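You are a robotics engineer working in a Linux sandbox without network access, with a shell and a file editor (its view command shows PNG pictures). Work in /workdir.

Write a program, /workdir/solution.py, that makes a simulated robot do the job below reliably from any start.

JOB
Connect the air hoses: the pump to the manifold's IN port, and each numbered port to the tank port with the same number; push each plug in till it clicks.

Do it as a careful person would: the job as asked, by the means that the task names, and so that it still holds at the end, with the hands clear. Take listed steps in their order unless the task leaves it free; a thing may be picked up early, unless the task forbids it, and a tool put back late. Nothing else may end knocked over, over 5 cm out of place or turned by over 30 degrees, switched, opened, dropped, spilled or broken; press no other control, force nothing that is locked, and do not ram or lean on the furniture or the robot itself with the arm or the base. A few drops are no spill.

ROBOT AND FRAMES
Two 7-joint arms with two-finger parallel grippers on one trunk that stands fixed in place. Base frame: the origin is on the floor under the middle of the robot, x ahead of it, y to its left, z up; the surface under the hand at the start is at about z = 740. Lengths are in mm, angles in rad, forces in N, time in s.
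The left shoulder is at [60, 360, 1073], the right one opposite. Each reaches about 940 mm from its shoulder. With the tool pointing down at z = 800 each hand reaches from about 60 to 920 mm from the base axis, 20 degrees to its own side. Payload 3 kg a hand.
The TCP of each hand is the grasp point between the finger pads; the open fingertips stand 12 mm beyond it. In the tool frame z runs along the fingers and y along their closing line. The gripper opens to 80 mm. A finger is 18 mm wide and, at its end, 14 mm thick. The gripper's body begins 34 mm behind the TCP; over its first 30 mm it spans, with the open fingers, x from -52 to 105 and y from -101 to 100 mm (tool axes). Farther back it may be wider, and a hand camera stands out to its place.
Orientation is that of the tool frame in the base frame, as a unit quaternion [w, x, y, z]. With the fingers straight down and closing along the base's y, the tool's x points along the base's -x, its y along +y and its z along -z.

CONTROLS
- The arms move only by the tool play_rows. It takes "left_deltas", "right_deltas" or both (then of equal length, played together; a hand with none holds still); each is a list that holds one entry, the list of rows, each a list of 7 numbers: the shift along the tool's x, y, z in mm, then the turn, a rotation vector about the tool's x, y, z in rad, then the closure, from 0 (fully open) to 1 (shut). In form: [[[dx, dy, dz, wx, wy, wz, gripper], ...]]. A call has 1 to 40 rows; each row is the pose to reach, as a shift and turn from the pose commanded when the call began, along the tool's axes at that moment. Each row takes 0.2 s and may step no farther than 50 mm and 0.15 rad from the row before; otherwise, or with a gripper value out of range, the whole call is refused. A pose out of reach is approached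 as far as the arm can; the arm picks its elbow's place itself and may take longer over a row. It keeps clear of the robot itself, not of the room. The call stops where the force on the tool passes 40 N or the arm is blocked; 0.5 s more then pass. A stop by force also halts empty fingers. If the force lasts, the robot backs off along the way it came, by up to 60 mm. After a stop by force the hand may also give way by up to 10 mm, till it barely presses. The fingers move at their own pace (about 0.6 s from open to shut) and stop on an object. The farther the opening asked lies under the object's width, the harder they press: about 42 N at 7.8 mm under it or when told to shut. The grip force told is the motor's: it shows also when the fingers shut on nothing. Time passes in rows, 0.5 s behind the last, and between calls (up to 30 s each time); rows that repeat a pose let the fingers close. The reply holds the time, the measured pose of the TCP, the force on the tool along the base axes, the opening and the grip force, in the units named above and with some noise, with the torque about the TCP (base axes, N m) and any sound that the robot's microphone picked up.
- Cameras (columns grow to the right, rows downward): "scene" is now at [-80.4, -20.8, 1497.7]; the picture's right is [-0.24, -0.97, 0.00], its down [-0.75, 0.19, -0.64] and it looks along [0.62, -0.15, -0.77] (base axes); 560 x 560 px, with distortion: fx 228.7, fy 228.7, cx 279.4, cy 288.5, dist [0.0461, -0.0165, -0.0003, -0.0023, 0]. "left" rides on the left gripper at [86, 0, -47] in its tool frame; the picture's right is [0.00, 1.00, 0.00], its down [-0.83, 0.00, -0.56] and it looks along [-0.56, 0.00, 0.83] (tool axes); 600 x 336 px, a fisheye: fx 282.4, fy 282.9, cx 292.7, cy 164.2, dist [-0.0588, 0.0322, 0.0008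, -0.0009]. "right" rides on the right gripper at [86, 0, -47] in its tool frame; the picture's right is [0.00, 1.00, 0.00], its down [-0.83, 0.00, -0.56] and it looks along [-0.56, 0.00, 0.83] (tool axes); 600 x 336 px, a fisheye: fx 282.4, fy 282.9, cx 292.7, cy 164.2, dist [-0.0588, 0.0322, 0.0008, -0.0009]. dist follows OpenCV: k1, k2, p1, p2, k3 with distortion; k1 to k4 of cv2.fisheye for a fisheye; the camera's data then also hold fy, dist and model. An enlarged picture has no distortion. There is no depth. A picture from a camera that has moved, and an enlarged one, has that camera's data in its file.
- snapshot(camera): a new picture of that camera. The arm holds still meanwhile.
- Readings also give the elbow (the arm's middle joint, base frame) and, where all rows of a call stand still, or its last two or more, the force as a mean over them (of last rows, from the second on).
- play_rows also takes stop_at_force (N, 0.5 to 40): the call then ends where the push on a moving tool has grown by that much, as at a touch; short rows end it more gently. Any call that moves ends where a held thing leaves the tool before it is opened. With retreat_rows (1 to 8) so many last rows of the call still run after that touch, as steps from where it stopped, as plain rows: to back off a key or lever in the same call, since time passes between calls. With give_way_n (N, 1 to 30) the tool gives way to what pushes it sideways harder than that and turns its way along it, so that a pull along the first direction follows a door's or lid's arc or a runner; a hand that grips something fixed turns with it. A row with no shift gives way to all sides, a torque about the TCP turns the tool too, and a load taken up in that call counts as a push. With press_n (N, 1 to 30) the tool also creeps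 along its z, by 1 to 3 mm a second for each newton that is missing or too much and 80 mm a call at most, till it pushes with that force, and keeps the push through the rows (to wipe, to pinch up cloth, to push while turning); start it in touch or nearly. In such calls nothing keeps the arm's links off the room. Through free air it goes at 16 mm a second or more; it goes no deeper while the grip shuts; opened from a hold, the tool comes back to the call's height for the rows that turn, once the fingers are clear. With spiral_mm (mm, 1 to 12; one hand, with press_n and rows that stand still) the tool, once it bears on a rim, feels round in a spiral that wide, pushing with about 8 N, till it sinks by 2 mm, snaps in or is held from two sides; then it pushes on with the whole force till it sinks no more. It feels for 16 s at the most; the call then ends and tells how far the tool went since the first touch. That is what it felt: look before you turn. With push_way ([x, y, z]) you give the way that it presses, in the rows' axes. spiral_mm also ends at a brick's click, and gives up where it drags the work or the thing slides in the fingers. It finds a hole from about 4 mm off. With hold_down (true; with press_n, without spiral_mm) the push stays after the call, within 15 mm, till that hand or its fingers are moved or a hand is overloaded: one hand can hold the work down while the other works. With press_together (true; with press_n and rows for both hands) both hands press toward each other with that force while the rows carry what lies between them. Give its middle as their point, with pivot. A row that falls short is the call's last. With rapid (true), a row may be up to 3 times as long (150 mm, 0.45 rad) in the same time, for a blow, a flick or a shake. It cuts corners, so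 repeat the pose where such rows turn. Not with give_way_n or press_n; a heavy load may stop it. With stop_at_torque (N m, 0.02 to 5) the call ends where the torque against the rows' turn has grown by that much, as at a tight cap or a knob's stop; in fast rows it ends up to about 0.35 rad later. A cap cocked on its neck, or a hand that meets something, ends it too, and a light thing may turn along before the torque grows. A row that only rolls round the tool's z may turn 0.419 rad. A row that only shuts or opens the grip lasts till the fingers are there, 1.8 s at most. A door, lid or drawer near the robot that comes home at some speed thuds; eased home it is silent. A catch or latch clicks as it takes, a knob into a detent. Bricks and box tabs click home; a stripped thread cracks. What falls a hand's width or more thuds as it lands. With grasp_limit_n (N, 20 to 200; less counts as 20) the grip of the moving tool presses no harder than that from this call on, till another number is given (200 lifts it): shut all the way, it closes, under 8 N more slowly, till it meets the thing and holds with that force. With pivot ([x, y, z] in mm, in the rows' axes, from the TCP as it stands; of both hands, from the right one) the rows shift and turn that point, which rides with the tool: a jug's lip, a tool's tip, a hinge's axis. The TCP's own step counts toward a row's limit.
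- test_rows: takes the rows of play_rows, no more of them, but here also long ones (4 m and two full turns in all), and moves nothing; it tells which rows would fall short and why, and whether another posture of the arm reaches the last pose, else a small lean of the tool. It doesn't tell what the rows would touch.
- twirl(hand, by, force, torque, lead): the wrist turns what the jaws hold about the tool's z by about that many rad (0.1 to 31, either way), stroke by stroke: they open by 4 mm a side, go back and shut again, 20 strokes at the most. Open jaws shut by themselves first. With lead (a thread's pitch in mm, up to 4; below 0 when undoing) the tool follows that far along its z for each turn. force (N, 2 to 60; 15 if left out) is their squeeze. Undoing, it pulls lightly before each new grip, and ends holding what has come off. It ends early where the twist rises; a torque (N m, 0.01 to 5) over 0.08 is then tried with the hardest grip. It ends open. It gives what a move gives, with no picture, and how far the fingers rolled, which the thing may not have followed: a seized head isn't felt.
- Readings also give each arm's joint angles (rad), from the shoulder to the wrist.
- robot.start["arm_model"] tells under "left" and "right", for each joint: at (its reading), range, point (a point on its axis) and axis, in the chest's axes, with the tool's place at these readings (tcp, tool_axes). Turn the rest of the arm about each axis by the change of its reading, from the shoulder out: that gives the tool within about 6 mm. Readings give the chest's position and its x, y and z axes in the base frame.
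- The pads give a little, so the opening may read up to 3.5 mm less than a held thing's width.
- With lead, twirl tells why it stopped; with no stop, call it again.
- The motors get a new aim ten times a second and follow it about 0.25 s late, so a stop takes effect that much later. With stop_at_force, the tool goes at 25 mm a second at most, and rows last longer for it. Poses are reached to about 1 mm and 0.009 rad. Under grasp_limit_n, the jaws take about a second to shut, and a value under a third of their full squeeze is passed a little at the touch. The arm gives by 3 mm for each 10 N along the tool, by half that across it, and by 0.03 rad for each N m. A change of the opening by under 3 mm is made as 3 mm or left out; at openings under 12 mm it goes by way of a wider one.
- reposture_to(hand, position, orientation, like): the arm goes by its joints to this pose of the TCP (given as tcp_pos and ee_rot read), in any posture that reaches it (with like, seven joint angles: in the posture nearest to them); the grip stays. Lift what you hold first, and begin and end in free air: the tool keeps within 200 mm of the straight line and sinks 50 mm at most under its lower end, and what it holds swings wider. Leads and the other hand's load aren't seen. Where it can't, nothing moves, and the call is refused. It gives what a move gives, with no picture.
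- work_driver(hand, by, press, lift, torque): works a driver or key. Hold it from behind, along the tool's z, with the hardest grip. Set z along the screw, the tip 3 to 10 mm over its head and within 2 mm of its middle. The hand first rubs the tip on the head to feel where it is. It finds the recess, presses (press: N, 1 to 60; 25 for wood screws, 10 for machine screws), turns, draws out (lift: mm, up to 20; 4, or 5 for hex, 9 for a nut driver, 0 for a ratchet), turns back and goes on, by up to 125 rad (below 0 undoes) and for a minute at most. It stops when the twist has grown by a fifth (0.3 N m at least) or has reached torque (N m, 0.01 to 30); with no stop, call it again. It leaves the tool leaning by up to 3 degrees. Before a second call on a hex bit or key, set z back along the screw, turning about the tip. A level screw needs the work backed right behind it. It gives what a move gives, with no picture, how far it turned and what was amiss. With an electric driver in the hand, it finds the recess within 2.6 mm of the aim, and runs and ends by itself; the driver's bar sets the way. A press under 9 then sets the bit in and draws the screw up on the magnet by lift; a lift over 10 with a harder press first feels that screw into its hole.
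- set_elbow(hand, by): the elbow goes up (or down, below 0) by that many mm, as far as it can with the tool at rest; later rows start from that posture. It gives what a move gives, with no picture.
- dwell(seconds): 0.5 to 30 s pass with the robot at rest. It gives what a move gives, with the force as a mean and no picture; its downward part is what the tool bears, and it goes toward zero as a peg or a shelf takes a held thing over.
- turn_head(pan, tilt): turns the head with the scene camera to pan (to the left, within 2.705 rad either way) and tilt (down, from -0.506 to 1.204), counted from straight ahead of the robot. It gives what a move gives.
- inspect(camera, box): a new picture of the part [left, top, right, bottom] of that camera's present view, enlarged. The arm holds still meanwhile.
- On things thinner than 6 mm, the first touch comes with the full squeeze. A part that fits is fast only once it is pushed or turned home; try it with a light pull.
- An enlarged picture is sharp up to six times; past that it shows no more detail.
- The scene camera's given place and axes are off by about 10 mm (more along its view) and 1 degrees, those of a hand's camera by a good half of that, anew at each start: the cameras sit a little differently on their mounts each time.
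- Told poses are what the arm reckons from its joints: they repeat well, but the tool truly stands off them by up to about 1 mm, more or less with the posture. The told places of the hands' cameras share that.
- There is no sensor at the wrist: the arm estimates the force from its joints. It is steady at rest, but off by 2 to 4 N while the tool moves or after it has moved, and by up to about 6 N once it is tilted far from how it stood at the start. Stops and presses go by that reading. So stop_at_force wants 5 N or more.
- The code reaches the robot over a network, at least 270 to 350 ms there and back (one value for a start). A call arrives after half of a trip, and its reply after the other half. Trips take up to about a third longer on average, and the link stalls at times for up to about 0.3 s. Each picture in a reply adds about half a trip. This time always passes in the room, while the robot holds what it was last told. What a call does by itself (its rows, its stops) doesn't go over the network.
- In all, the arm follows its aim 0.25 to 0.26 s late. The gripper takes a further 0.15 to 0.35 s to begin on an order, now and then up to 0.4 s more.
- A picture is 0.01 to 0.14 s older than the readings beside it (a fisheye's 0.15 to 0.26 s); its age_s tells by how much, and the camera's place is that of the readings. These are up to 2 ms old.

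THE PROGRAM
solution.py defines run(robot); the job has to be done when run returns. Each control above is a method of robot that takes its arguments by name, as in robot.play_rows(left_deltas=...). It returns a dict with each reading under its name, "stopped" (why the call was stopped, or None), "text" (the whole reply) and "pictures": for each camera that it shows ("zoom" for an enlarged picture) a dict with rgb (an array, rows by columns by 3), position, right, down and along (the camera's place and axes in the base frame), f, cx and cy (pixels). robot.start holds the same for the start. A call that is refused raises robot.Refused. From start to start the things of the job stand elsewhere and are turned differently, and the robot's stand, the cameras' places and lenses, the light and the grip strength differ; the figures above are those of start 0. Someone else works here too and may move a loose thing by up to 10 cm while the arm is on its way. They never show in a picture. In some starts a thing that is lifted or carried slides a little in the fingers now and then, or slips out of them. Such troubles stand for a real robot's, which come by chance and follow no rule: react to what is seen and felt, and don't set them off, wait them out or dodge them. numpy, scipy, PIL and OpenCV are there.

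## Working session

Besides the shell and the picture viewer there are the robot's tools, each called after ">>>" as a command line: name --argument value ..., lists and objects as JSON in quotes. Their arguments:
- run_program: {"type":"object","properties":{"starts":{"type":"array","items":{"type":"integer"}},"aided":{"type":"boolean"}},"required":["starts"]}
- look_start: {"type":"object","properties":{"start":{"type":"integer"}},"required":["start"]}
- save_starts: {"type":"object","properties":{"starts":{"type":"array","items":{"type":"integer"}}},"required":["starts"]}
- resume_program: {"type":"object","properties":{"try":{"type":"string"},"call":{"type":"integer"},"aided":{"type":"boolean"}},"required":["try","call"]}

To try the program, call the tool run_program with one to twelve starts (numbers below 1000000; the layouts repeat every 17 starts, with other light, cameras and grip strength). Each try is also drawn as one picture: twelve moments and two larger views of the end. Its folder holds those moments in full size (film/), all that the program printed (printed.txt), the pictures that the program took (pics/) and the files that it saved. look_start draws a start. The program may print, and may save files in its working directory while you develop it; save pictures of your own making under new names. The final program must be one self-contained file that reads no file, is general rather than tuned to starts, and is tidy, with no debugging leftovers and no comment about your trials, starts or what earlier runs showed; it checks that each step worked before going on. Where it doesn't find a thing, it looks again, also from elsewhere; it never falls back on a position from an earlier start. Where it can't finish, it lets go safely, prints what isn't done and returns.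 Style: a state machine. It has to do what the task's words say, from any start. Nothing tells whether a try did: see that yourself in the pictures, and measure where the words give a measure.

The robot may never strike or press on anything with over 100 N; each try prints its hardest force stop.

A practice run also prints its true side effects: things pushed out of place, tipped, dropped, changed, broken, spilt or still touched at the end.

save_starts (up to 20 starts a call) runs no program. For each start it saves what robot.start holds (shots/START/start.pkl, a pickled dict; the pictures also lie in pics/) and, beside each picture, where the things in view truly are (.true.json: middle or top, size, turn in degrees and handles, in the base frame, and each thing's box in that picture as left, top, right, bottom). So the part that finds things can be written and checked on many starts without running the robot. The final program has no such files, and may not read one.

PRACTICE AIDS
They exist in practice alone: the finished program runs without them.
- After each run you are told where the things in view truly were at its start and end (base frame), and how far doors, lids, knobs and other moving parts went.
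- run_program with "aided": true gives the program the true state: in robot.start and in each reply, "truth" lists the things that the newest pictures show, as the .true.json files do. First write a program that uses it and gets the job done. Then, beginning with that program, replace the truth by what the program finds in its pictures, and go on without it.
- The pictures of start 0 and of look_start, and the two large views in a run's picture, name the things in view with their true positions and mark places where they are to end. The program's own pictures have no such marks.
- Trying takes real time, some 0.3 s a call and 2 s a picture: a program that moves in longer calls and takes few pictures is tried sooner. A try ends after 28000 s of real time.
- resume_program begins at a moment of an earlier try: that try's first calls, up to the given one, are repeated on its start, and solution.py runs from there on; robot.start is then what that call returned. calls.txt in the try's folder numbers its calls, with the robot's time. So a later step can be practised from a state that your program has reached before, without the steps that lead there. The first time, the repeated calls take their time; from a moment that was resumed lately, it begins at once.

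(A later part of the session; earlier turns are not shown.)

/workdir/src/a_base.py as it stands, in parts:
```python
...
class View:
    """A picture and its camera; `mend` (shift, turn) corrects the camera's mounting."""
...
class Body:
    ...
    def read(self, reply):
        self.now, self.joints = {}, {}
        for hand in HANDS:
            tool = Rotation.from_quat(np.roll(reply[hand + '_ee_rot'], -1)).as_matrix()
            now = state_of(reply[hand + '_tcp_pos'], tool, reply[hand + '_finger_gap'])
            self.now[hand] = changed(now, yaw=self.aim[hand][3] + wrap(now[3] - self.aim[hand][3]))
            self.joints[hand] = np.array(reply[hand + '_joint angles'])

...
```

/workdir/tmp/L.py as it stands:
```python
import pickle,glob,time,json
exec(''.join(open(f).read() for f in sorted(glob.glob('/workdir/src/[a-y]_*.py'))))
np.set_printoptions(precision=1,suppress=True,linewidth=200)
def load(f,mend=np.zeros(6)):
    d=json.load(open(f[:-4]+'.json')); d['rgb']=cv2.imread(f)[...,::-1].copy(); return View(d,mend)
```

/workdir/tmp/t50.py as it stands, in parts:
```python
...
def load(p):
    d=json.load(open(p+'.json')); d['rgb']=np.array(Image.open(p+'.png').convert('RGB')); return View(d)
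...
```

```bash
cd /workdir && cat tmp/rec.py | head -30; python3 tmp/rec.py 059 | cut -c1-200 | head -120
```

```text
import sys,glob,re
for run in sorted(glob.glob(f'runs/{sys.argv[1]}_start*')):
    print('==',run); on=False
    for l in open(run+'/log.txt'):
        l=l.rstrip()
        if 'FAULT' in l or l.startswith('!!'): on=True
        if l.startswith('>> sight_port') or l.startswith('>> push'): on=False
        if not on and 'STOP' not in l and 'HEARD' not in l: continue
        if l.startswith('>>') : 
            if 'survey' in l: print('  s',l.split()[2],end=' ')
            continue
        if l.startswith('hoses'): print(l[:8],l[l.index('mate'):]); continue
        print(l[:110] if not l.startswith('!!') else l[:70])
== runs/059_start36
   FAULT 0
!! Trouble('injected drop') [ 730.4 -221.9  847.7   -0.     0.6    0. 
  s 105 hoses 10 mate None
  s 112 hoses 10 mate None
  s 119 hoses 10 mate None
  s 126    repost 128 right
hoses 10 mate None
  s 134 hoses 10 mate None
   take 6.0 {'right': (126, 0, 758, 135, 50)}
   lay {'right': (130, 51, 893, 89, 4)} {'right': (130, 51, 760, 89, 0)}
  s 152 hoses 10 mate None
   FAULT 2
!! Trouble('injected drop') [ 728.9 -446.2  847.3   -0.     0.6    0. 
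  s 526 hoses 8  mate None
   take 6.0 {'right': (122, -165, 758, 136, 50)}
   lay {'right': (184, -125, 893, 92, 4)} {'right': (185, -125, 760, 92, 0)}
  s 544 hoses 8  mate None
   FAULT 5
!! Trouble('injected drop') [733.6   5.4 847.9  -0.    0.6   0.    0. 
  s 677    repost 679 right
hoses 5  mate (33, 270, 21)
!! Trouble('the plug has tipped in the fingers') [735.2  41.8 792.2  -
  s 706 hoses 5  mate (33, 271, 13)
!! Trouble('the plug has tipped in the fingers') [736.3  41.9 792.3  -
  s 732 hoses 5  mate (33, 274, 9)
   take 6.0 {'right': (153, 243, 758, 13, 50)}
   lay {'right': (248, 291, 893, 131, 4)} {'right': (248, 291, 760, 131, 0)}
  s 750 hoses 5  mate (324, 407, 118)
   FAULT 7
!! Trouble('injected drop') [ 735.6 -366.1  848.    -0.     0.6   -0. 
  s 852 hoses 3  mate (52, -43, 8)
   take 6.0 {'right': (242, -110, 753, 39, 50)}
   lay {'right': (178, -38, 950, 135, 4)} {'right': (164, -52, 760, 135, 0)}
  s 874    HEARD 875 ['heard: thud']
hoses 3  mate (214, 289, 91)
   FAULT 9
!! Trouble('injected drop') [735.4 -98.7 848.2  -0.    0.6   0.    0. 
  s 967    repost 969 right
hoses 1  mate (62, 236, 16)
== runs/059_start39
!! Trouble('9 ports are in sight, not ten') [ 649.7 -201.1 1051.1    0
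cal [ 2.2 -0.8  3.9] [-0.1  0.2  0.3]
  s 32    repost 34 right
hoses 10 mate None
  s 45    repost 47 left
hoses 10 mate None
  s 58 hoses 10 mate None
  s 70    repost 72 left
hoses 10 mate None
  s 78 hoses 10 mate None
  s 85    repost 87 left
hoses 10 mate None
   FAULT 1
!! Trouble('injected drop') [684.6  89.1 847.8  -0.    0.6  -0.    0. 
  s 148    repost 150 right
hoses 9  mate (30, 344, 42)
   take 6.0 {'right': (122, 244, 758, 45, 50)}
   lay {'right': (136, 255, 902, 108, 4)} {'right': (137, 255, 760, 108, 0)}
  s 167 hoses 9  mate (194, 377, 114)
   FAULT 3
!! Trouble('injected drop') [ 682.1 -275.9  847.    -0.     0.6   -0. 
  s 271 hoses 7  mate (-1, -55, -4)
   take 6.0 {'right': (121, -65, 758, 16, 50)}
   lay {'right': (177, 28, 893, 115, 5)} {'right': (177, 28, 760, 115, 0)}
  s 289 hoses 7  mate (207, 127, 101)
   FAULT 4
!! Trouble('injected drop') [ 683.9 -131.8  847.6   -0.     0.6   -0. 
  s 345    repost 347 right
hoses 6  mate None
!! Trouble('the port is not in sight') [ 684.7 -182.   818.7   -0.    
  s 374    repost 376 right
hoses 6  mate None
   FAULT 6
!! Trouble('injected drop') [ 678.1 -360.8  847.9   -0.     0.6   -0. 
  s 468 hoses 4  mate None
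   take 6.0 {'right': (121, -116, 758, 143, 50)}
   lay {'right': (302, -126, 873, 94, 4)} {'right': (303, -126, 760, 94, 0)}
  s 487 hoses 4  mate None
!! Trouble('the right hand has lost its hold') [ 700.6 -410.1  790.2  
  s 521 hoses 4  mate None
   take 6.0 {'right': (120, -140, 758, 142, 50)}
   lay {'right': (302, -142, 893, 91, 4)} {'right': (302, -142, 760, 91, 0)}
  s 540    repost 542 right
hoses 4  mate None
!! Trouble('the right hand has lost its hold') [ 702.8 -407.2  789.5  
  s 577 hoses 4  mate None
   take 6.0 {'right': (129, -130, 758, 143, 50)}
   lay {'right': (304, -128, 902, 92, 4)} {'right': (304, -128, 760, 92, 0)}
  s 596    repost 598 right
hoses 4  mate None
!! Trouble('the right hand has lost its hold') [ 705.3 -405.3  789.9  
  s 633 hoses 4  mate None
   take 6.0 {'right': (140, -114, 758, 147, 50)}
   lay {'right': (305, -102, 919, 92, 4)} {'right': (305, -102, 760, 93, 0)}
  s 652    repost 654 right
hoses 4  mate None
   take 13.0 {'right': (296, -258, 755, 88, 26)}
   lay {'right': (295, -258, 755, 88, 11)} {'right': (289, -176, 760, 100, 26)}
  s 667 hoses 4  mate None
   FAULT 8
!! Trouble('injected drop') [689.1 -86.7 848.3  -0.    0.6  -0.    0. 
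  s 767    repost 769 right
hoses 2  mate None
== runs/059_start43
   FAULT 1
!! Trouble('injected drop') [734.3  78.4 847.5   0.    0.6   0.    0. 
  s 140    repost 142 right
hoses 9  mate (35, 345, 45)
   take 6.0 {'right': (125, 244, 758, 47, 50)}
   lay {'right': (137, 255, 903, 110, 4)} {'right': (137, 255, 760, 110, 0)}
  s 159 hoses 9  mate (198, 375, 116)
   FAULT 3
!! Trouble('injected drop') [ 739.3 -285.9  848.4    0.     0.6   -0. 
  s 259 hoses 7  mate (-2, -55, 0)
   take 6.0 {'right': (120, -61, 758, 14, 50)}
   lay {'right': (178, 29, 892, 116, 5)} {'right': (178, 28, 760, 117, 0)}
  s 277 hoses 7  mate (204, 125, 102)
   FAULT 4
!! Trouble('injected drop') [ 741.  -141.5  847.9    0.     0.6    0. 
```

View /workdir/runs/059_start36/film.png

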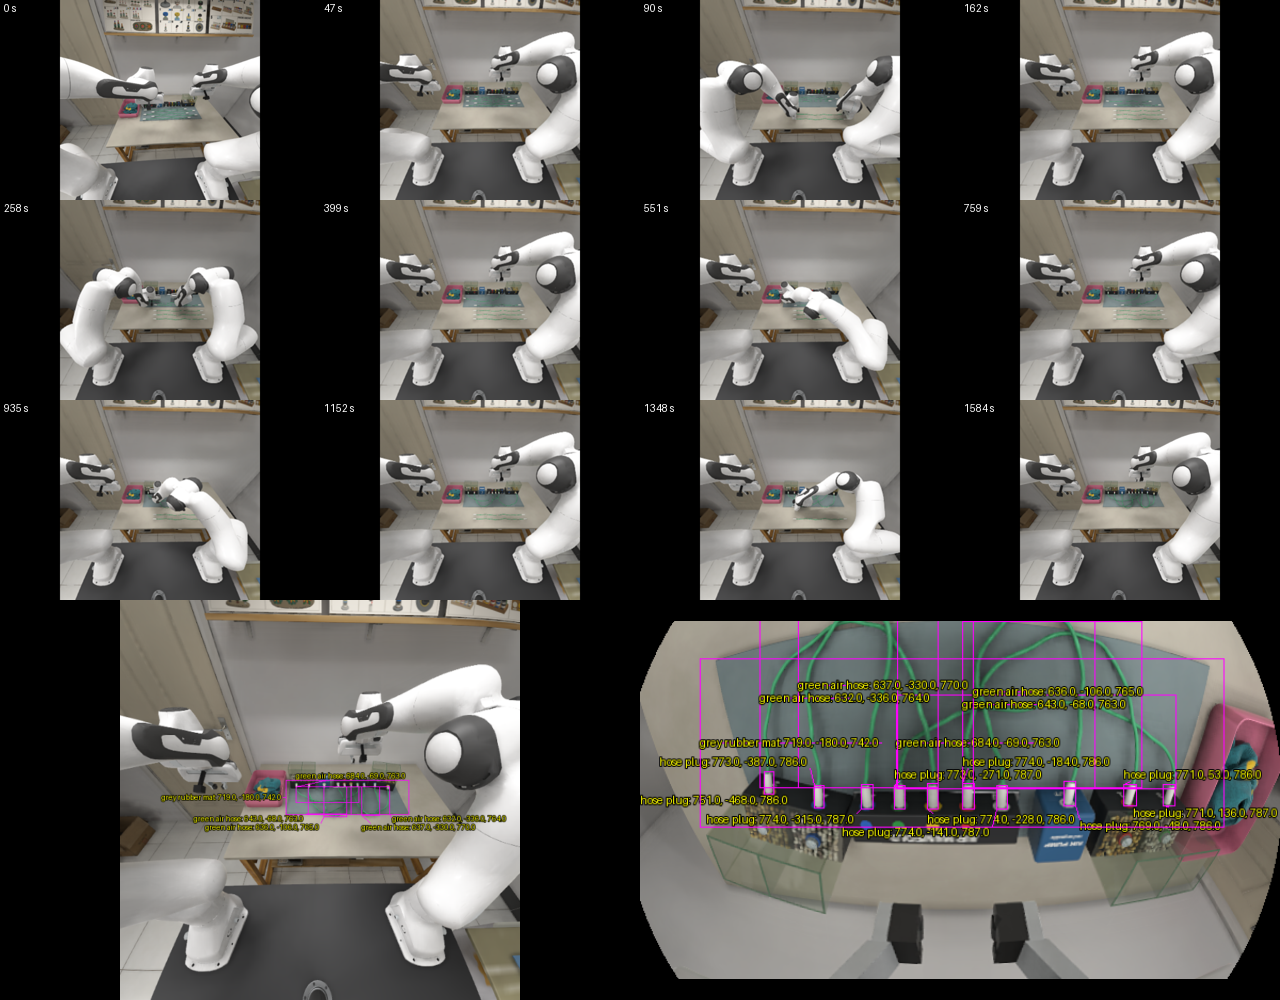

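```bash
cd /workdir && grep -n "FAULT\|>> push\|>> regrip\|>> release\|swing_out" runs/059_start36/log.txt | cut -c1-100; grep -n "^      " runs/059_start36/log.txt | awk -F'\\[\\[' '{print substr($1,1,8), substr($2,1,30)}' | uniq -f1 | head -80
```

```text
27:   FAULT 0
47:>> swing_out 139 265.7
57:>> regrip 180 343.5
58:>> push 180 343.5 manifold -44.0
64:>> release 185 364.0
69:>> swing_out 191 369.0
79:>> regrip 492 550.9
80:>> push 492 550.9 left tank 42.0
90:>> release 501 587.4
96:   FAULT 2
103:>> swing_out 531 637.5
113:>> regrip 570 712.8
116:>> push 578 729.5 right tank -42.0
123:>> release 584 753.9
131:>> regrip 612 799.2
132:>> push 612 799.2 manifold 0.0
140:>> release 619 827.8
148:>> regrip 646 871.3
149:>> push 646 871.3 manifold 44.0
157:>> release 653 899.8
162:   FAULT 5
188:>> swing_out 737 1037.6
198:>> regrip 778 1116.5
199:>> push 778 1116.5 left tank -42.0
206:>> release 784 1141.4
215:>> regrip 813 1188.6
218:>> push 821 1205.1 right tank 42.0
226:>> release 828 1233.6
231:   FAULT 7
238:>> swing_out 861 1289.0
249:>> regrip 900 1365.5
250:>> push 900 1365.5 manifold -88.0
259:>> release 908 1398.6
267:>> regrip 937 1445.6
268:>> push 937 1445.6 manifold 88.0
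275:>> release 943 1470.3
280:   FAULT 9
291:>> regrip 1003 1564.6
292:>> push 1003 1564.6 pump 0.0
296:>> release 1006 1577.0
59:      812.0, -228.0, -90.0]] [89] [-
60:      812.0, -228.0, -90.0]] [88] [-
61:      813.0, -228.0, -90.0]] [88] [-
62:      813.0, -228.0, -90.0]] [87] [-
81:      822.0, 95.0, -90.0]] [89] [0. 
82:      823.0, 95.0, -90.0]] [90] [0. 
85:      824.0, 95.0, -91.0]] [91] [0. 
89:      825.0, 95.0, -91.0]] [91] [0. 
114:     823.0, -455.0, -90.0]] [89] [-
115:     823.0, -455.0, -90.0]] [91] [-
117:     823.0, -455.0, -90.0]] [92] [-
119:     823.0, -455.0, -90.0]] [91] [-
121:     824.0, -455.0, -90.0]] [90] [-
122:     824.0, -455.0, -90.0]] [91] [-
133:     814.0, -228.0, -90.0]] [91] [ 
134:     815.0, -228.0, -90.0]] [89] [ 
135:     815.0, -228.0, -90.0]] [90] [0
136:     815.0, -228.0, -90.0]] [89] [0
138:     815.0, -228.0, -90.0]] [90] [0
139:     816.0, -228.0, -90.0]] [90] [0
150:     
155:     817.0, -228.0, -90.0]] [86] [0
156:     817.0, -229.0, -90.0]] [86] [0
200:     826.0, 95.0, -91.0]] [88] [0. 
201:     826.0, 95.0, -91.0]] [89] [0. 
202:     826.0, 95.0, -91.0]] [88] [0. 
204:     827.0, 95.0, -91.0]] [89] [0. 
205:     827.0, 95.0, -91.0]] [89] [0.1
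216:     825.0, -455.0, -90.0]] [88] [-
217:     825.0, -455.0, -90.0]] [89] [-
219:     825.0, -455.0, -90.0]] [90] [-
221:     825.0, -455.0, -90.0]] [89] [-
222:     826.0, -455.0, -90.0]] [88] [-
224:     826.0, -455.0, -90.0]] [87] [-
225:     826.0, -455.0, -90.0]] [86] [-
251:     818.0, -228.0, -90.0]] [87] [ 
252:     818.0, -228.0, -90.0]] [88] [ 
253:     818.0, -228.0, -90.0]] [88] [0
254:     819.0, -228.0, -90.0]] [87] [0
269:     
293:     826.0, -48.0, -90.0]] [87] [0.
294:     826.0, -48.0, -90.0]] [86] [0.
295:     826.0, -48.0, -90.0]] [94] [0.
```

```bash
cd /workdir && python3 tmp/rec.py 059 | cut -c1-200 | sed -n '/start44/,$p'; cat tmp/t62.py
```

```text
== runs/059_start44
   FAULT 0
!! Trouble('injected drop') [ 739.  -333.   847.1   -0.     0.6   -0. 
  s 116 hoses 10 mate None
  s 123 hoses 10 mate None
  s 130 hoses 10 mate None
  s 137 hoses 10 mate None
   take 6.0 {'right': (126, -3, 758, 135, 50)}
   lay {'right': (139, 47, 893, 89, 4)} {'right': (139, 47, 760, 89, 0)}
  s 155 hoses 10 mate None
   FAULT 2
!! Trouble('injected drop') [ 738.2 -558.   848.6   -0.     0.6   -0. 
  s 251 hoses 8  mate None
   take 6.0 {'right': (120, -167, 758, 135, 50)}
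   lay {'right': (185, -124, 893, 93, 4)} {'right': (185, -124, 760, 92, 0)}
  s 269 hoses 8  mate None
   FAULT 5
!! Trouble('injected drop') [ 741.1 -107.6  847.2   -0.     0.6    0. 
  s 409    repost 411 right
hoses 5  mate (37, 268, 23)
   FAULT 7
!! Trouble('injected drop') [ 742.6 -476.5  848.3   -0.     0.6    0. 
  s 514 hoses 3  mate (45, -63, 2)
   take 6.0 {'right': (259, -136, 753, 81, 50)}
   lay {'right': (151, -64, 949, 135, 4)} {'right': (128, -87, 760, 135, 0)}
  s 531 hoses 3  mate (7, 78, 15)
   take 6.0 {'right': (133, 24, 758, 59, 50)}
   STOP 544 stopped in row 1 (right hand): the force on the tool passed its limit at 40 N (the readings are fr
!! Trouble('stopped in row 1 (right hand): the force on the tool passe
  s 545 hoses 3  mate (25, 116, 35)
   take 6.0 {'right': (139, 17, 758, 70, 50)}
   lay {'right': (180, 3, 946, 128, 4)} {'right': (174, -2, 760, 128, 0)}
  s 563    HEARD 564 ['heard: thud']
hoses 3  mate (63, 188, 48)
   take 6.0 {'right': (138, 4, 758, 91, 50)}
!! Trouble('the right hand has lost its hold') [ 645.6 -335.8  763.   
  s 577 hoses 3  mate (66, 192, 52)
   take 6.0 {'right': (147, 40, 758, 90, 50)}
!! Trouble('the right hand has lost its hold') [ 637.3 -298.5  758.1  
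  s 591 hoses 3  mate (64, 198, 51)
   take 6.0 {'right': (136, 44, 758, 93, 26)}
!! Trouble('the right hand has lost its hold') [ 648.1 -294.6  763.2  
  s 605 hoses 3  mate (76, 193, 46)
   FAULT 9
!! Trouble('injected drop') [ 741.7 -208.2  847.3   -0.     0.6    0. 
  s 725 hoses 1  mate (55, 216, 9)
exec(open('tmp/t60.py').read().split("if __name__")[0])
def pics(run):
    out=[]
    for f in glob.glob(run+'/pics/*_zoom.json'):
        d=json.load(open(f)); out.append((int(f.split('/')[-1].split('_')[0]),f[:-5]+'.png',d))
    return sorted(out,key=lambda t:t[0])
def scenes(run):
    ps=[p for p in pics(run) if p[2]['position'][2]>1400]; groups=[]
    for p in ps:
        if groups and p[0]==groups[-1][-1][0]+1 and len(groups[-1])<3: groups[-1].append(p)
        else: groups.append([p])
    return groups
if __name__=='__main__':
    ims=[]
    for arg in sys.argv[2:]:
        s,lo,hi=map(int,arg.split(':')); run=f'runs/{sys.argv[1]}_start{s}'
        for g in scenes(run):
            if not lo<=g[0][0]<=hi: continue
            if len(g)==3: im=cv2.resize(ortho([load(p[1]) for p in g])[:,60:860],(480,282),interpolation=cv2.INTER_AREA)
            else:
                im=np.zeros((282,480,3),np.uint8); im[:,:282]=cv2.resize(load(g[0][1]).rgb,(282,282),interpolation=cv2.INTER_AREA)
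            cv2.putText(im,f'{s} {g[0][0]}',(5,270),0,.8,(255,0,0),2); ims.append(im)
    ims+=[ims[0]*0]*(-len(ims)%4)
    cv2.imwrite('tmp/m.png',np.vstack([np.hstack(ims[i:i+4]) for i in range(0,len(ims),4)])[...,::-1])
```

```bash
cd /workdir && grep -n "" runs/059_start39/log.txt | sed -n '/FAULT 6/,/FAULT 8/p' | cut -c1-210 | head -90; sed -n '538,546p' runs/059_start44/calls.txt | cut -c1-300
```

```text
180:   FAULT 6
181:!! Trouble('injected drop') [ 678.1 -360.8  847.9   -0.     0.6   -0.     0. ] [-0.1 -0.3 -0.8] [ 0.   0.5 -0.   2.3  0.  -0.2  0. ]
182:>> recover 467 906.5
183:>> survey 468 909.4
184:hoses 4 [[(33, -162, -27), (341, 250, 107)], [(386, -269, -91), (386, 269, 90)]] mate None
185:>> pick 472 912.0
186:>> free_plug 472 912.0
187:>> swing_out 473 912.0
188:   take 6.0 {'right': (121, -116, 758, 143, 50)}
189:   lay {'right': (302, -126, 873, 94, 4)} {'right': (303, -126, 760, 94, 0)}
190:>> survey 487 948.6
191:hoses 4 [[(303, -229, -87), (333, 309, 89)], [(386, -269, -91), (386, 269, 90)]] mate None
192:>> pick 491 952.9
193:>> sight_port 502 975.3
194:   hold [ 0.9 -0.5 -0.2] nose [31.6 -0.9 -8.7] 11.8 true-model [-0.1 -0.   0.9] 95 [ 0.   0.6 -0.   2.3 -0.  -0.3  0. ]
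195:>> line_up 507 983.7
196:   pitch -2.18 true 5 [0.1 0.8 1. ]
197:>> regrip 514 993.9
198:      6 0.62 0.83 [ 3.7  0.2 -0. ] [-6.7 -0.4 -0.6] [[773.0, -452.0, -92.0]] [101] [-0.1 -0.3] 
199:      7.3 0.62 0.86 [ 5.1  0.2 -0.2] [-9.3  1.  -1.6] [[774.0, -452.0, -92.0]] [102] [-0.1 -0.3] 
200:!! Trouble('the right hand has lost its hold') [ 700.6 -410.1  790.2   -0.     0.7    0.     0. ] [-0.3 -0.5 -2.1] [-0.1  0.7  0.   2.2 -0.1 -0.4  0. ]
201:>> recover 520 1007.8
202:>> survey 521 1010.9
203:hoses 4 [[(13, -202, -27), (321, 208, 105)], [(386, -269, -91), (386, 269, 90)]] mate None
204:>> pick 525 1013.9
205:>> free_plug 525 1013.9
206:>> swing_out 526 1013.9
207:   take 6.0 {'right': (120, -140, 758, 142, 50)}
208:   lay {'right': (302, -142, 893, 91, 4)} {'right': (302, -142, 760, 91, 0)}
209:>> survey 540 1051.6
210:   repost 542 right
211:hoses 4 [[(299, -268, -88), (341, 268, 92)], [(386, -269, -91), (386, 269, 90)]] mate None
212:>> pick 545 1057.6
213:>> sight_port 556 1080.5
214:   hold [ 0.2 -0.5 -0.3] nose [31.2 -1.8 -8.4] 11.8 true-model [0.8 0.6 1. ] 95 [ 0.1  0.6 -0.1  2.2 -0.  -0.3  0.1]
215:>> line_up 561 1088.7
216:   pitch -5.73 true 5 [0.8 0.3 1.5]
217:>> regrip 568 1098.9
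218:      6 0.68 0.86 [ 2.8  0.2 -0.6] [-7.3 -1.3 -1.6] [[774.0, -451.0, -93.0]] [103] [-0.1 -0.4] 
219:      7.3 0.68 0.46 [4.6 0.4 0.4] [-8.6  2.5 -2.2] [[775.0, -451.0, -94.0]] [103] [-0.1 -0.4] 
220:!! Trouble('the right hand has lost its hold') [ 702.8 -407.2  789.5   -0.     0.7   -0.     0. ] [ 0.8 -0.8 -0.1] [-0.1  0.7 -0.   2.2 -0.1 -0.4  0.1]
221:>> recover 576 1115.5
222:>> survey 577 1118.5
223:hoses 4 [[(13, -201, -29), (327, 207, 107)], [(386, -269, -91), (386, 269, 90)]] mate None
224:>> pick 581 1121.6
225:>> free_plug 581 1121.6
226:>> swing_out 582 1121.6
227:   take 6.0 {'right': (129, -130, 758, 143, 50)}
228:   lay {'right': (304, -128, 902, 92, 4)} {'right': (304, -128, 760, 92, 0)}
229:>> survey 596 1159.0
230:   repost 598 right
231:hoses 4 [[(305, -266, -89), (350, 270, 95)], [(386, -269, -91), (386, 269, 90)]] mate None
232:>> pick 601 1165.0
233:>> sight_port 613 1187.6
234:   hold [-0.  -0.3 -0.1] nose [31.1 -2.1 -9.2] 11.8 true-model [ 0.9 -0.   0.7] 95 [ 0.1  0.6 -0.1  2.2 -0.  -0.3  0.1]
235:>> line_up 618 1195.9
236:   pitch -4.01 true 5 [1.  0.1 1. ]
237:>> regrip 624 1204.9
238:      6 0.65 1.56 [ 3.5  0.8 -2.4] [-6.9  1.5 -4. ] [[777.0, -450.0, -95.0]] [101] [-0.1 -0.4] 
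239:      7.3 0.65 1.31 [4.2 0.1 0.2] [-6.8  1.9 -1.9] [[777.0, -450.0, -96.0]] [102] [-0.1 -0.4] 
240:!! Trouble('the right hand has lost its hold') [ 705.3 -405.3  789.9   -0.1    0.7    0.     0. ] [ 1.6 -0.4 -1.8] [-0.   0.7 -0.1  2.1 -0.1 -0.4  0.1]
241:>> recover 632 1220.9
242:>> survey 633 1223.9
243:hoses 4 [[(9, -198, -29), (332, 207, 109)], [(386, -269, -91), (386, 269, 90)]] mate None
244:>> pick 637 1227.0
245:>> free_plug 637 1227.0
246:>> swing_out 638 1227.0
247:   take 6.0 {'right': (140, -114, 758, 147, 50)}
248:   lay {'right': (305, -102, 919, 92, 4)} {'right': (305, -102, 760, 93, 0)}
249:>> survey 652 1264.8
250:   repost 654 right
251:hoses 4 [[(296, -259, -91), (372, 272, 100)], [(386, -269, -91), (386, 269, 90)]] mate None
252:>> pick 657 1270.8
253:>> free_plug 657 1270.8
254:   take 13.0 {'right': (296, -258, 755, 88, 26)}
255:   lay {'right': (295, -258, 755, 88, 11)} {'right': (289, -176, 760, 100, 26)}
256:>> survey 667 1289.7
257:hoses 4 [[(288, -178, -81), (387, 350, 101)], [(386, -269, -91), (386, 269, 89)]] mate None
258:>> pick 671 1294.1
259:>> sight_port 683 1316.4
260:   hold [ 0.4 -0.5 -0.7] nose [30.7 -3.2 -9.2] 11.8 true-model [ 0.4  0.3 -0.2] 90 [ 0.2  0.6 -0.2  2.2 -0.1 -0.3  0.2]
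261:>> line_up 688 1324.4
262:   pitch -0.34 true 0 [0.  0.2 0.3]
263:>> regrip 694 1333.1
264:      6 0.59 0.9 [ 4.  -0.2 -0.4] [-3.4 -0.8 -1.9] [[777.0, -450.0, -96.0]] [90] [-0.1 -0.3] 
265:      7.3 0.59 0.91 [ 5.  -0.5 -0.2] [-4.8 -0.2 -2.1] [[778.0, -450.0, -96.0]] [91] [-0.1 -0.3] 
266:>> push 702 1349.1 right tank 42.0
267:      6.67 0.66 -0.56 [ 4.9 -0.5 -0. ] [-5.6 -0.8  1.1] [[778.0, -450.0, -96.0]] [91] [-0.1 -0.4] 
268:      7.93 0.66 -0.75 [ 5.9 -0.5  0.1] [-6.9  0.4  1.6] [[778.0, -450.0, -96.0]] [91] [-0.1 -0.4] 
269:      9.11 0.64 -1.31 [ 6.5 -0.4  0.4] [-9.9 -1.3  2.5] [[778.0, -450.0, -96.0]] [90] [-0.1 -0.4] 
538 1090.5 s test_rows
539 1090.9 s test_rows
540 1091.3 s test_rows
541 1091.7 s test_rows
542 1095.2 s play_rows
543 1097.0 s play_rows
544 1098.4 s play_rows
545 1101.6 s play_rows
546 1105.2 s play_rows
```

```bash
cd /workdir && sed -n '/^def find_pitch/,/^def \|^class /p' src/c_plugs.py; echo ------ OLD; sed -n '/^def find_pitch/,/^def \|^class /p' tmp/src_051/c_plugs.py; ls -t tmp/*.py | head -8; grep -h "pitch" runs/059_start*/log.txt | cut -c1-30 | tr '\n' ';'
```

```text
def find_pitch(view, tail, way):
    """The held plug's tail and how far its nose is raised, from its outline's height over the hose on a dark ground.

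    Where the hose hides the tail, the plug is taken to lie as expected.
    """
    heights = np.arange(-3, 15, 0.05)
    grid = tail + heights[:, None, None] * UP + np.linspace(-1, 1, 9)[:, None] * np.cross(UP, way)
    red, green, blue = np.log(cv2.GaussianBlur(view.sample(grid), (0, 0), 2).mean(1) + 15).T
    axis = heights[np.argmin(np.gradient(green - 2 * red) * (abs(heights - MOUTH_RADIUS) < 3.3))] - MOUTH_RADIUS
    if view.sample(grid, greenness(view))[abs(heights - axis - 4.6) < 1.3].mean() > 0.1:
        return tail, 0.
    outline = heights[np.argmin(np.gradient(np.minimum(red, blue)) * (abs(heights - axis - 8.5) < 3.5))]
    pitches, rims = np.arange(-0.1, 0.35, 0.002), np.array([[WAIST], [SHOULDER]]) - TAIL
    distance, eye = (tail - view.place) @ way, (view.place - tail) @ UP
    expected = eye + ((axis + rims * np.sin(pitches) + BARREL - eye) * distance / (distance + rims)).max(0)
    return tail + axis * UP, pitches[np.argmin(((expected - outline) / 0.15)**2 + (pitches / 0.035)**2)]
------ OLD
def find_pitch(view, tail, way):
    """The held plug's tail and how far its nose is raised, from its outline's height over the hose on a dark ground."""
    heights = np.arange(-1, 15, 0.05)
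    grid = tail + heights[:, None, None] * UP + np.linspace(-1, 1, 9)[:, None] * np.cross(UP, way)
    level = np.log(cv2.GaussianBlur(view.sample(grid), (0, 0), 2).mean(1) + 15)
    axis = heights[np.argmin(np.gradient(level[:, 1] - level[:, 0]) * (abs(heights - MOUTH_RADIUS) < 2))] - MOUTH_RADIUS
    outline = heights[np.argmin(np.gradient(level[:, 0]) * (abs(heights - axis - 8.5) < 3.5))]
    pitches, rims = np.arange(-0.1, 0.35, 0.002), np.array([[WAIST], [SHOULDER]]) - TAIL
    distance, eye = (tail - view.place) @ way, (view.place - tail) @ UP
    expected = eye + ((axis + rims * np.sin(pitches) + BARREL - eye) * distance / (distance + rims)).max(0)
    return tail + axis * UP, pitches[np.argmin(((expected - outline) / 0.15)**2 + (pitches / 0.035)**2)]
tmp/t67.py
tmp/e62.py
tmp/t66.py
tmp/t65.py
tmp/t64.py
tmp/t63.py
tmp/faults.py
tmp/e61.py
   pitch 1.26 true 0 [ 0.8 -0.;   pitch 0.92 true 0 [-0.2 -1.;   pitch 0.0 true 0 [ 0.8 -0.5;   pitch 0.69 true 1 [-0.6 -0.;   pitch -0.23 true 0 [-0.3 -1;   pitch 1.72 true -8 [  1.5  ;   pitch 1.72 true -7 [  2.9  ;   pitch 0.0 true 0 [-0.2 -1.3;   pitch 0.0 true 0 [-0.1 -0.7;   pitch -3.67 true -4 [-1.8 -;   pitch 0.11 true 0 [-0.5 -1.;   pitch -3.55 true -4 [ 1.6 -;   pitch -0.34 true 0 [-0.4  0;   pitch 0.69 true 0 [-0.1  0.;   pitch 0.92 true 0 [-0.7 -0.;   pitch 0.0 true 0 [0.8 0.1 0;   pitch -4.47 true -5 [ 1.8  ;   pitch 0.34 true 0 [ 0.4  0.;   pitch -2.18 true 5 [0.1 0.8;   pitch -5.73 true 5 [0.8 0.3;   pitch -4.01 true 5 [1.  0.1;   pitch -0.34 true 0 [0.  0.2;   pitch 1.26 true 2 [-0.1  0.;   pitch -5.73 true -7 [ 0.6  ;   pitch 1.49 true 2 [0.2 0.3 ;   pitch -0.57 true 1 [-0.3 -0;   pitch 1.26 true 1 [ 0.1 -1.;   pitch 0.0 true 1 [ 0.1 -0.3;   pitch 0.23 true 0 [ 0.3  0.;   pitch -3.44 true -4 [-0.3 -;   pitch -0.69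 true 0 [0.2 0.3;   pitch 1.72 true 3 [ 0.1 -0.;   pitch 0.57 true 1 [-0.9 -0.;   pitch 0.0 true -6 [-0.9 -0.;   pitch -0.92 true 1 [ 0.9 -0;   pitch 2.41 true 2 [ 0.3 -0.;   pitch 0.57 true 0 [-0.8 -1.;   pitch -0.92 true 0 [ 0.5 -0;   pitch 0.69 true 0 [-0.3 -0.;   pitch -0.46 true 0 [-0.1 -0;   pitch -5.16 true -7 [-1.1 -;   pitch 0.0 true 0 [ 0.1 -0.7;   pitch -0.23 true -5 [-1.7 -;   pitch -0.11 true 0 [ 0.  -0;   pitch -4.24 true -6 [-1.9 -;
```

```bash
cd /workdir && ls runs/059_start39/pics | grep -E "^(50[0-9]|51[0-2]|56[0-6]|6[12][0-9])_" | grep png; sed -n '505,513p' runs/059_start39/calls.txt
```

```text
505_zoom.png
560_zoom.png
562_zoom.png
615_zoom.png
616_zoom.png
618_zoom.png
505 983.7 s play_rows
506 984.1 s inspect
507 984.6 s inspect
508 986.5 s play_rows
509 986.9 s inspect
510 988.3 s play_rows
511 989.5 s play_rows
512 990.8 s play_rows
513 992.0 s play_rows
```

```bash
cd /workdir && ls runs/059_start39/pics | grep png | awk -F_ '$1>=480 && $1<=700' | tr '\n' ' '; echo; grep -n "inspect" runs/059_start39/calls.txt | awk '{split($1,a,":"); if (a[2]>=490 && a[2]<=700) printf "%s ", a[2]}'; echo; cat tmp/t67.py | head -40; cat tmp/tile.py
```

```text
481_zoom.png 497_zoom.png 498_zoom.png 499_zoom.png 505_zoom.png 516_zoom.png 521_zoom.png 522_zoom.png 523_zoom.png 536_zoom.png 541_zoom.png 542_zoom.png 543_zoom.png 548_zoom.png 559_zoom.png 560_zoom.png 562_zoom.png 576_zoom.png 577_zoom.png 578_zoom.png 591_zoom.png 597_zoom.png 598_zoom.png 599_zoom.png 604_zoom.png 615_zoom.png 616_zoom.png 618_zoom.png 634_zoom.png 635_zoom.png 636_zoom.png 649_zoom.png 655_zoom.png 656_zoom.png 657_zoom.png 662_zoom.png 673_zoom.png 674_zoom.png 676_zoom.png 692_zoom.png 693_zoom.png 694_zoom.png 
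490 491 496 506 507 509 523 524 525 537 543 544 545 550 560 561 563 579 580 581 593 599 600 601 606 617 618 620 635 636 637 649 655 656 657 664 669 670 671 676 687 688 690 
exec(open('tmp/L.py').read())
data=[(n,View(d,m),t,w,r) for n,d,m,t,w,r in pickle.load(open('tmp/pitch.pkl','rb'))]
for d in (-1,0,0.8,1.6):
    res=np.array([(lambda o:(o[0][2]-t[2],o[1]))(find_pitch(v,t+d*UP,w)) for n,v,t,w,r in data]); err=np.degrees(res[:,1])-[r[1] for *_,r in data]
    ok=abs(err)<3
    print(d,'axis pct',np.round(np.percentile(res[:,0],[1,10,50,90,99]),1),'err mean %.2f sd %.2f'%(err[ok].mean(),err[ok].std()),'bad',(~ok).sum(),[(data[i][0][1:],int(err[i])) for i in np.where(~ok)[0]][:7])
import sys,cv2,numpy as np,os
def tile(files,out,cols=3,scale=1.0):
    ims=[]
    for f in files:
        im=cv2.imread(f)
        if scale!=1: im=cv2.resize(im,None,fx=scale,fy=scale,interpolation=cv2.INTER_AREA if scale<1 else cv2.INTER_CUBIC)
        cv2.putText(im,os.path.basename(f),(5,18),0,0.55,(0,0,255),2); ims.append(im)
    rows=[]
    for i in range(0,len(ims),cols):
        r=ims[i:i+cols]; H=max(a.shape[0] for a in r)
        rows.append(np.hstack([np.pad(a,((0,H-a.shape[0]),(0,0),(0,0))) for a in r]))
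    W=max(r.shape[1] for r in rows)
    cv2.imwrite(out,np.vstack([np.pad(r,((0,0),(0,W-r.shape[1]),(0,0))) for r in rows]))
if __name__=='__main__':
    tile(sys.argv[4:],sys.argv[1],int(sys.argv[2]),float(sys.argv[3]))
```

```bash
cd /workdir && P=runs/059_start39/pics; python3 tmp/tile.py tmp/m.png 3 0.6 $P/559_zoom.png $P/560_zoom.png $P/562_zoom.png $P/615_zoom.png $P/616_zoom.png $P/618_zoom.png $P/673_zoom.png $P/674_zoom.png $P/676_zoom.png; python3 -c "
import json
for n in (562,618,676): d=json.load(open('$P/%d_zoom.json'%n)); print(n,{k:d[k] for k in d if k in ('position','t','time')})"
```

```text
562 {'position': [582.9, -396.5, 788.3]}
618 {'position': [587.1, -390.3, 787.9]}
676 {'position': [590.5, -386.0, 788.7]}
```

View /workdir/tmp/m.png

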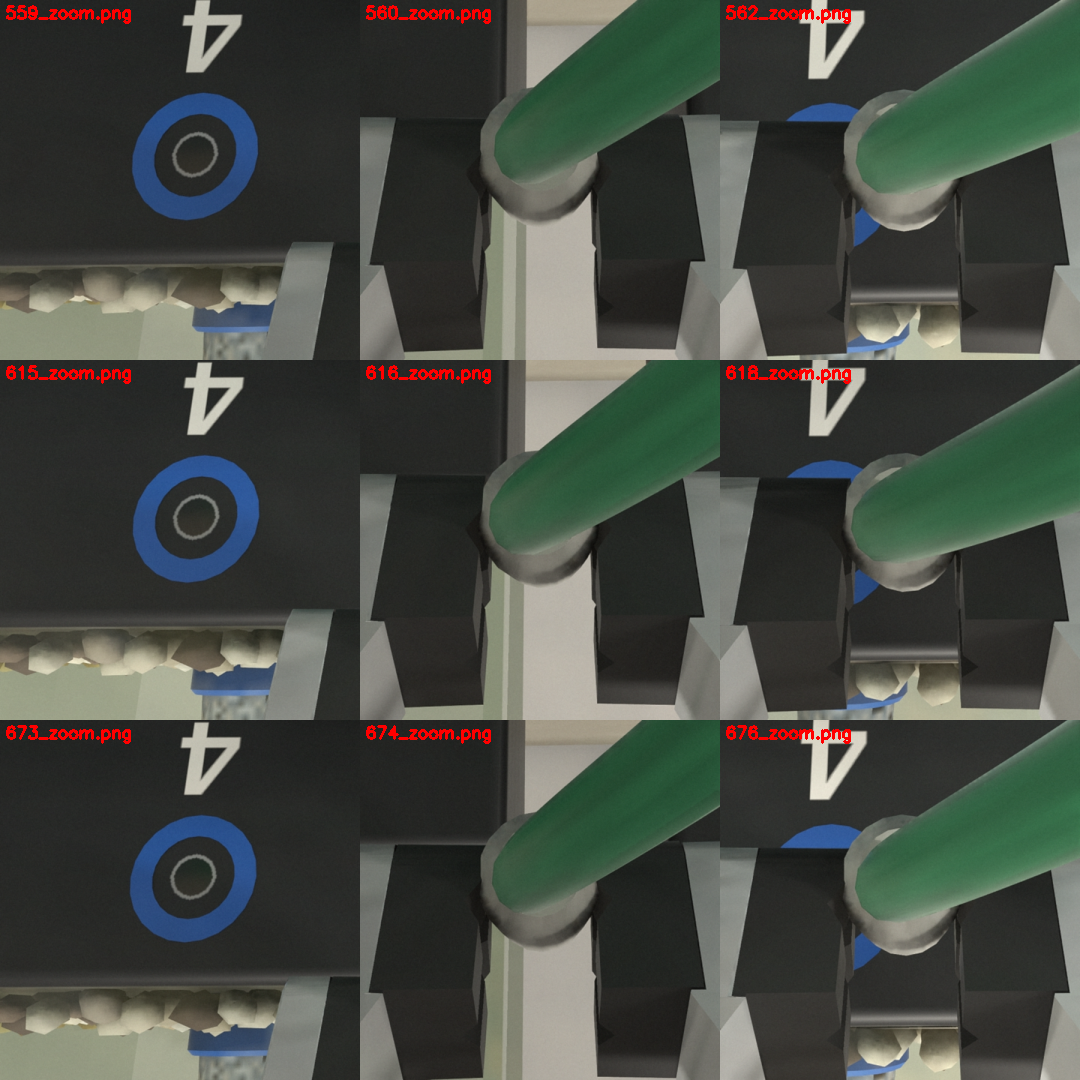

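```bash
cd /workdir && grep -l "pitch.pkl" tmp/*.py; sed -n 1,30p tmp/t63.py | cut -c1-240; for s in 36 39 43 44; do echo == $s; grep -A3 "^   pitch" runs/059_start$s/log.txt | awk '/pitch/{p=$2" true "$4; n=0} /^      /{if(n++==0){match($0,/\]\] \[[0-9]+\]|\[\] \[[0-9]+\]/); print p, "-> hand tilt",$2, substr($0,RSTART,RLENGTH)}}' | awk '($1>2||$1<-2||$3>2||$3<-2)'; done
```

```text
tmp/t65.py
tmp/t66.py
tmp/t67.py
exec(open('tmp/L.py').read())
def plugview(run,n,mend,nose):
    v=load(f'runs/{run}/pics/{n}_zoom.png',mend)
    s=load(f'runs/{run}/pics/000_right.png')
    M=np.array([[0,1,0],[-0.829,0,-0.559],[-0.559,0,0.829]]).T
    tool=v.told_axes@M.T; tcp=v.told_place-tool@np.array([86,0,-47.])
    st=state_of(tcp,tool); way=heading(st[3])
    return v,tcp+nose+(TAIL-NOSE)*way,way
import re
cal=[l for l in open('runs/056_start44/log.txt') if l.startswith('cal')][0]
m=np.array(re.findall(r'-?\d+\.\d*',cal),float); m[3:]=np.radians(m[3:])
ims=[]
for n in (279,309):
    v,tail,way=plugview('056_start44',n,m,np.array([31.7,.5,-9.2]))
    print(n,v.project(tail),find_pitch(v,tail,way),tail)
    heights = np.arange(-1, 15, 0.05)
    grid = tail + heights[:, None, None] * UP + np.linspace(-1, 1, 9)[:, None] * np.cross(UP, way)
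    level = np.log(cv2.GaussianBlur(v.sample(grid), (0, 0), 2).mean(1) + 15)
    np.set_printoptions(precision=2)
    print(np.c_[heights,level[:,1]-level[:,0],level[:,0]][::10].T)
    im=v.rgb.copy()
    for h in range(-1,15): cv2.circle(im,tuple(np.int32(v.project(tail+h*UP))),2,(255,0,0),-1)
    ims.append(im)
cv2.imwrite('tmp/v.png',np.hstack(ims)[...,::-1])
== 36
-3.67 true -4 -> hand tilt 0.58 ]] [87]
-3.55 true -4 -> hand tilt 0.58 ]] [87]
== 39
-4.47 true -5 -> hand tilt 0.58 [] [90]
-2.18 true 5 -> hand tilt 0.62 ]] [101]
-5.73 true 5 -> hand tilt 0.68 ]] [103]
-4.01 true 5 -> hand tilt 0.65 ]] [101]
-5.73 true -7 -> hand tilt 0.58 [] [89]
== 43
-3.44 true -4 -> hand tilt 0.58 [] [89]
1.72 true 3 -> hand tilt 0.55 ]] [90]
0.0 true -6 -> hand tilt 0.58 [] [90]
== 44
2.41 true 2 -> hand tilt 0.54 ]] [92]
-5.16 true -7 -> hand tilt 0.67 ]] [89]
-0.23 true -5 -> hand tilt 0.58 ]] [89]
-4.24 true -6 -> hand tilt 0.58 ]] [87]
```

```bash
cd /workdir && sed -n 1,25p tmp/t65.py | cut -c1-260; grep -B3 -A7 "pitch -5.73 true -7\|pitch -4.47" runs/059_start39/log.txt | cut -c1-170;  grep -B3 -A7 "pitch -5.16" runs/059_start44/log.txt | cut -c1-170
```

```text
exec(open('tmp/t62.py').read().split("if __name__ ")[0].replace("if __name__=='__main__':","if 0:"))
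import re
num=lambda l: np.array(re.findall(r'-?\d+\.?\d*',l),float)
data=[]
for run in sorted(glob.glob('runs/05[1356]_start*')):
    s=int(run.split('start')[1]); st=pickle.load(open(f'shots/{s}/start.pkl','rb'))
    tool0=Rotation.from_quat(np.roll(st['right_ee_rot'],-1)).as_matrix(); v0=View(st['pictures']['right'])
    place,M=tool0.T@(v0.place-st['right_tcp_pos']),tool0.T@v0.axes
    L=open(run+'/log.txt').read().splitlines()
    m=num([l for l in L if l.startswith('cal')][-1]); m[3:]=np.radians(m[3:])
    recs=[]
    for l in L:
        if l.startswith('   hold'): nose=num(l)[3:6]
        if l.startswith('   pitch'): recs.append((nose,num(l)))
    ps=[p for p in pics(run) if 770<p[2]['position'][2]<800]
    if len(ps)!=len(recs): print('skip',run,len(ps),len(recs)); continue
    for p,(nose,r) in zip(ps,recs):
        if len(r)<2: continue
        v=load(p[1],m); tool=v.told_axes@M.T; tcp=v.told_place-tool@place; way=heading(state_of(tcp,tool)[3])
        data.append((run[5:]+'/%d'%p[0],v,tcp+nose+(TAIL-NOSE)*way,way,r))
pickle.dump([(n,v.data,np.r_[(v.place-v.told_place)@v.told_axes,Rotation.from_matrix(v.told_axes.T@v.axes).as_rotvec()],t,w,r) for n,v,t,w,r in data],open('tmp/pitch.pkl','wb'))
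print(len(data))
>> sight_port 391 750.7
   hold [-0.9 -0.7  1.5] nose [29.5 -1.2 -7.6] 11.8 true-model [ 2.   0.6 -0.9] 85 [ 0.8  0.7 -0.5  2.1 -0.  -0.1  0.6]
>> line_up 396 757.1
   pitch -4.47 true -5 [ 1.8  1.  -0.5]
>> regrip 403 767.2
>> push 403 767.2 manifold 44.0
      6.0 0.58 0.02 [ 3.3 -0.   0.2] [-10.8  -0.5   0.5] [] [90] [-0.  -0.2] 
      7.3 0.5 -0.43 [ 4.6  0.1 -0.4] [-10.3  -1.6   2.7] [] [91] [-0.  -0.1] 
      8.52 0.43 -0.46 [ 5.7  0.1 -1. ] [-10.   -2.6   1.3] [] [92] [-0.  0.] 
      9.66 0.36 -0.74 [ 6.9  0.5 -0.6] [-4.4 -1.1  0.8] [] [91] [-0.   0.2] 
      10.73 0.33 -0.75 [ 8.2  0.1 -0.5] [-8.6 -2.7  4. ] [] [91] [-0.   0.2] 
--
>> sight_port 784 1526.8
   hold [-0.2 -0.4  2. ] nose [30.2 -1.  -6.9] 11.8 true-model [-0.3  0.6 -1.5] 83 [ 0.9  0.8 -0.5  2.  -0.  -0.   0.7]
>> line_up 789 1533.4
   pitch -5.73 true -7 [ 0.6  0.6 -0.5]
>> regrip 795 1542.2
>> push 795 1542.2 manifold 88.0
      6.0 0.58 -1.24 [ 4.2 -0.1  0.4] [-7.3  0.9  1.7] [] [89] [-0.  -0.1] 
      7.3 0.5 -1.85 [ 5.2 -0.  -0.2] [-7.4  0.3  2.6] [] [89] [-0. -0.] 
      8.52 0.43 -2.08 [ 6.3 -0.  -0.7] [-6.1  1.1  2.6] [] [90] [-0.   0.1] 
      9.66 0.36 -2.23 [ 7.   0.3 -0.8] [-7.4  0.6  2.8] [] [89] [-0.   0.2] 
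      10.73 0.33 -1.84 [ 8.2  0.2 -1.1] [-6.3  1.9  1.5] [] [89] [0.  0.2] 
>> sight_port 426 860.7
   hold [0.2 0.5 1.9] nose [31.1  0.3 -6.4] 11.6 true-model [-0.8 -0.2 -1.6] 83 [ 0.7  0.8 -0.4  1.8 -0.   0.   0.6]
>> line_up 431 867.2
   pitch -5.16 true -7 [-1.1 -0.9 -0.2]
>> regrip 438 877.3
      6 0.67 -0.22 [4.7 0.  0.5] [-6.9  1.2  1.8] [[834.0, -17.0, -91.0]] [89] [ 0. -0.] 
      7.3 0.67 -0.67 [ 5.8 -0.   0.4] [-9.2 -1.5  3. ] [[834.0, -17.0, -91.0]] [89] [ 0.1 -0. ] 
>> push 446 893.5 left tank -42.0
      7.17 0.66 0.39 [ 5.9 -0.1 -0.4] [-5.5  2.1 -0.3] [[834.0, -17.0, -90.0]] [89] [ 0.1 -0. ] 
      8.4 0.66 0.44 [ 7.  -0.9 -0.3] [-4.3  0.8  1.2] [[835.0, -17.0, -90.0]] [89] [0.1 0. ] 
      9.55 0.64 0.04 [ 8.4 -1.6  0.2] [-5.9 -1.1 -0.2] [[835.0, -17.0, -90.0]] [88] [0.1 0. ] 
```

```bash
cd /workdir && sed -i "s/runs\/05\[1356\]_start/runs\/05[13569]_start/" tmp/t65.py && python3 tmp/t65.py && cat tmp/L.py && cat > tmp/t68.py <<'EOF'
exec(open('tmp/L.py').read())
import re
new=find_pitch
src=open('tmp/src_051/c_plugs.py').read(); exec(src[src.index('def find_pitch'):]); old=find_pitch
data=[(n,View(d,m),t,w,r) for n,d,m,t,w,r in pickle.load(open('tmp/pitch.pkl','rb'))]
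for name,fn in (('old',old),('new',new)):
    res=np.array([(lambda o:(o[0][2]-t[2],o[1]))(fn(v,t,w)) for n,v,t,w,r in data]); err=np.degrees(res[:,1])-[r[1] for *_,r in data]
    ok=abs(err)<3.2
    print(name,len(data),'err mean %.2f sd %.2f'%(err[ok].mean(),err[ok].std()),'bad',(~ok).sum(),[(data[i][0][1:],int(data[i][4][1]),int(err[i]),round(res[i,0],1)) for i in np.where(~ok)[0]])
EOF
python3 tmp/t68.py
```

```text
220
import pickle,glob,time,json
exec(''.join(open(f).read() for f in sorted(glob.glob('/workdir/src/[a-y]_*.py'))))
np.set_printoptions(precision=1,suppress=True,linewidth=200)
def load(f,mend=np.zeros(6)):
    d=json.load(open(f[:-4]+'.json')); d['rgb']=cv2.imread(f)[...,::-1].copy(); return View(d,mend)
old 220 err mean 0.31 sd 0.80 bad 20 [('53_start43/238', 0, 3, np.float64(-0.6)), ('53_start44/411', 1, 4, np.float64(-0.9)), ('53_start44/499', 0, 5, np.float64(-0.3)), ('55_start43/398', 0, 16, np.float64(1.9)), ('56_start39/465', -5, 10, np.float64(0.0)), ('56_start43/409', 2, 6, np.float64(-3.5)), ('56_start44/279', 0, 3, np.float64(-1.5)), ('56_start44/443', 0, 5, np.float64(-0.6)), ('56_start44/788', 0, -5, np.float64(-1.0)), ('59_start36/755', -8, 22, np.float64(0.7)), ('59_start36/782', -7, 21, np.float64(1.5)), ('59_start39/562', 5, -7, np.float64(0.5)), ('59_start39/618', 5, -10, np.float64(1.4)), ('59_start39/676', 5, -9, np.float64(1.0)), ('59_start39/852', -7, 4, np.float64(0.2)), ('59_start43/399', -4, 9, np.float64(-0.9)), ('59_start43/436', 0, 15, np.float64(1.9)), ('59_start43/560', 1, 11, np.float64(1.6)), ('59_start44/383', 0, 4, np.float64(-0.1)), ('59_start44/686', -5, 5, np.float64(0.2))]
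new 220 err mean 0.13 sd 0.85 bad 8 [('53_start39/395', 1, -3, np.float64(0.2)), ('59_start36/755', -8, 19, np.float64(2.4)), ('59_start36/782', -7, 21, np.float64(1.1)), ('59_start39/562', 5, -6, np.float64(0.5)), ('59_start39/618', 5, -10, np.float64(1.3)), ('59_start39/676', 5, -8, np.float64(1.0)), ('59_start43/621', -6, 6, np.float64(0.0)), ('59_start44/686', -5, 4, np.float64(0.2))]
```

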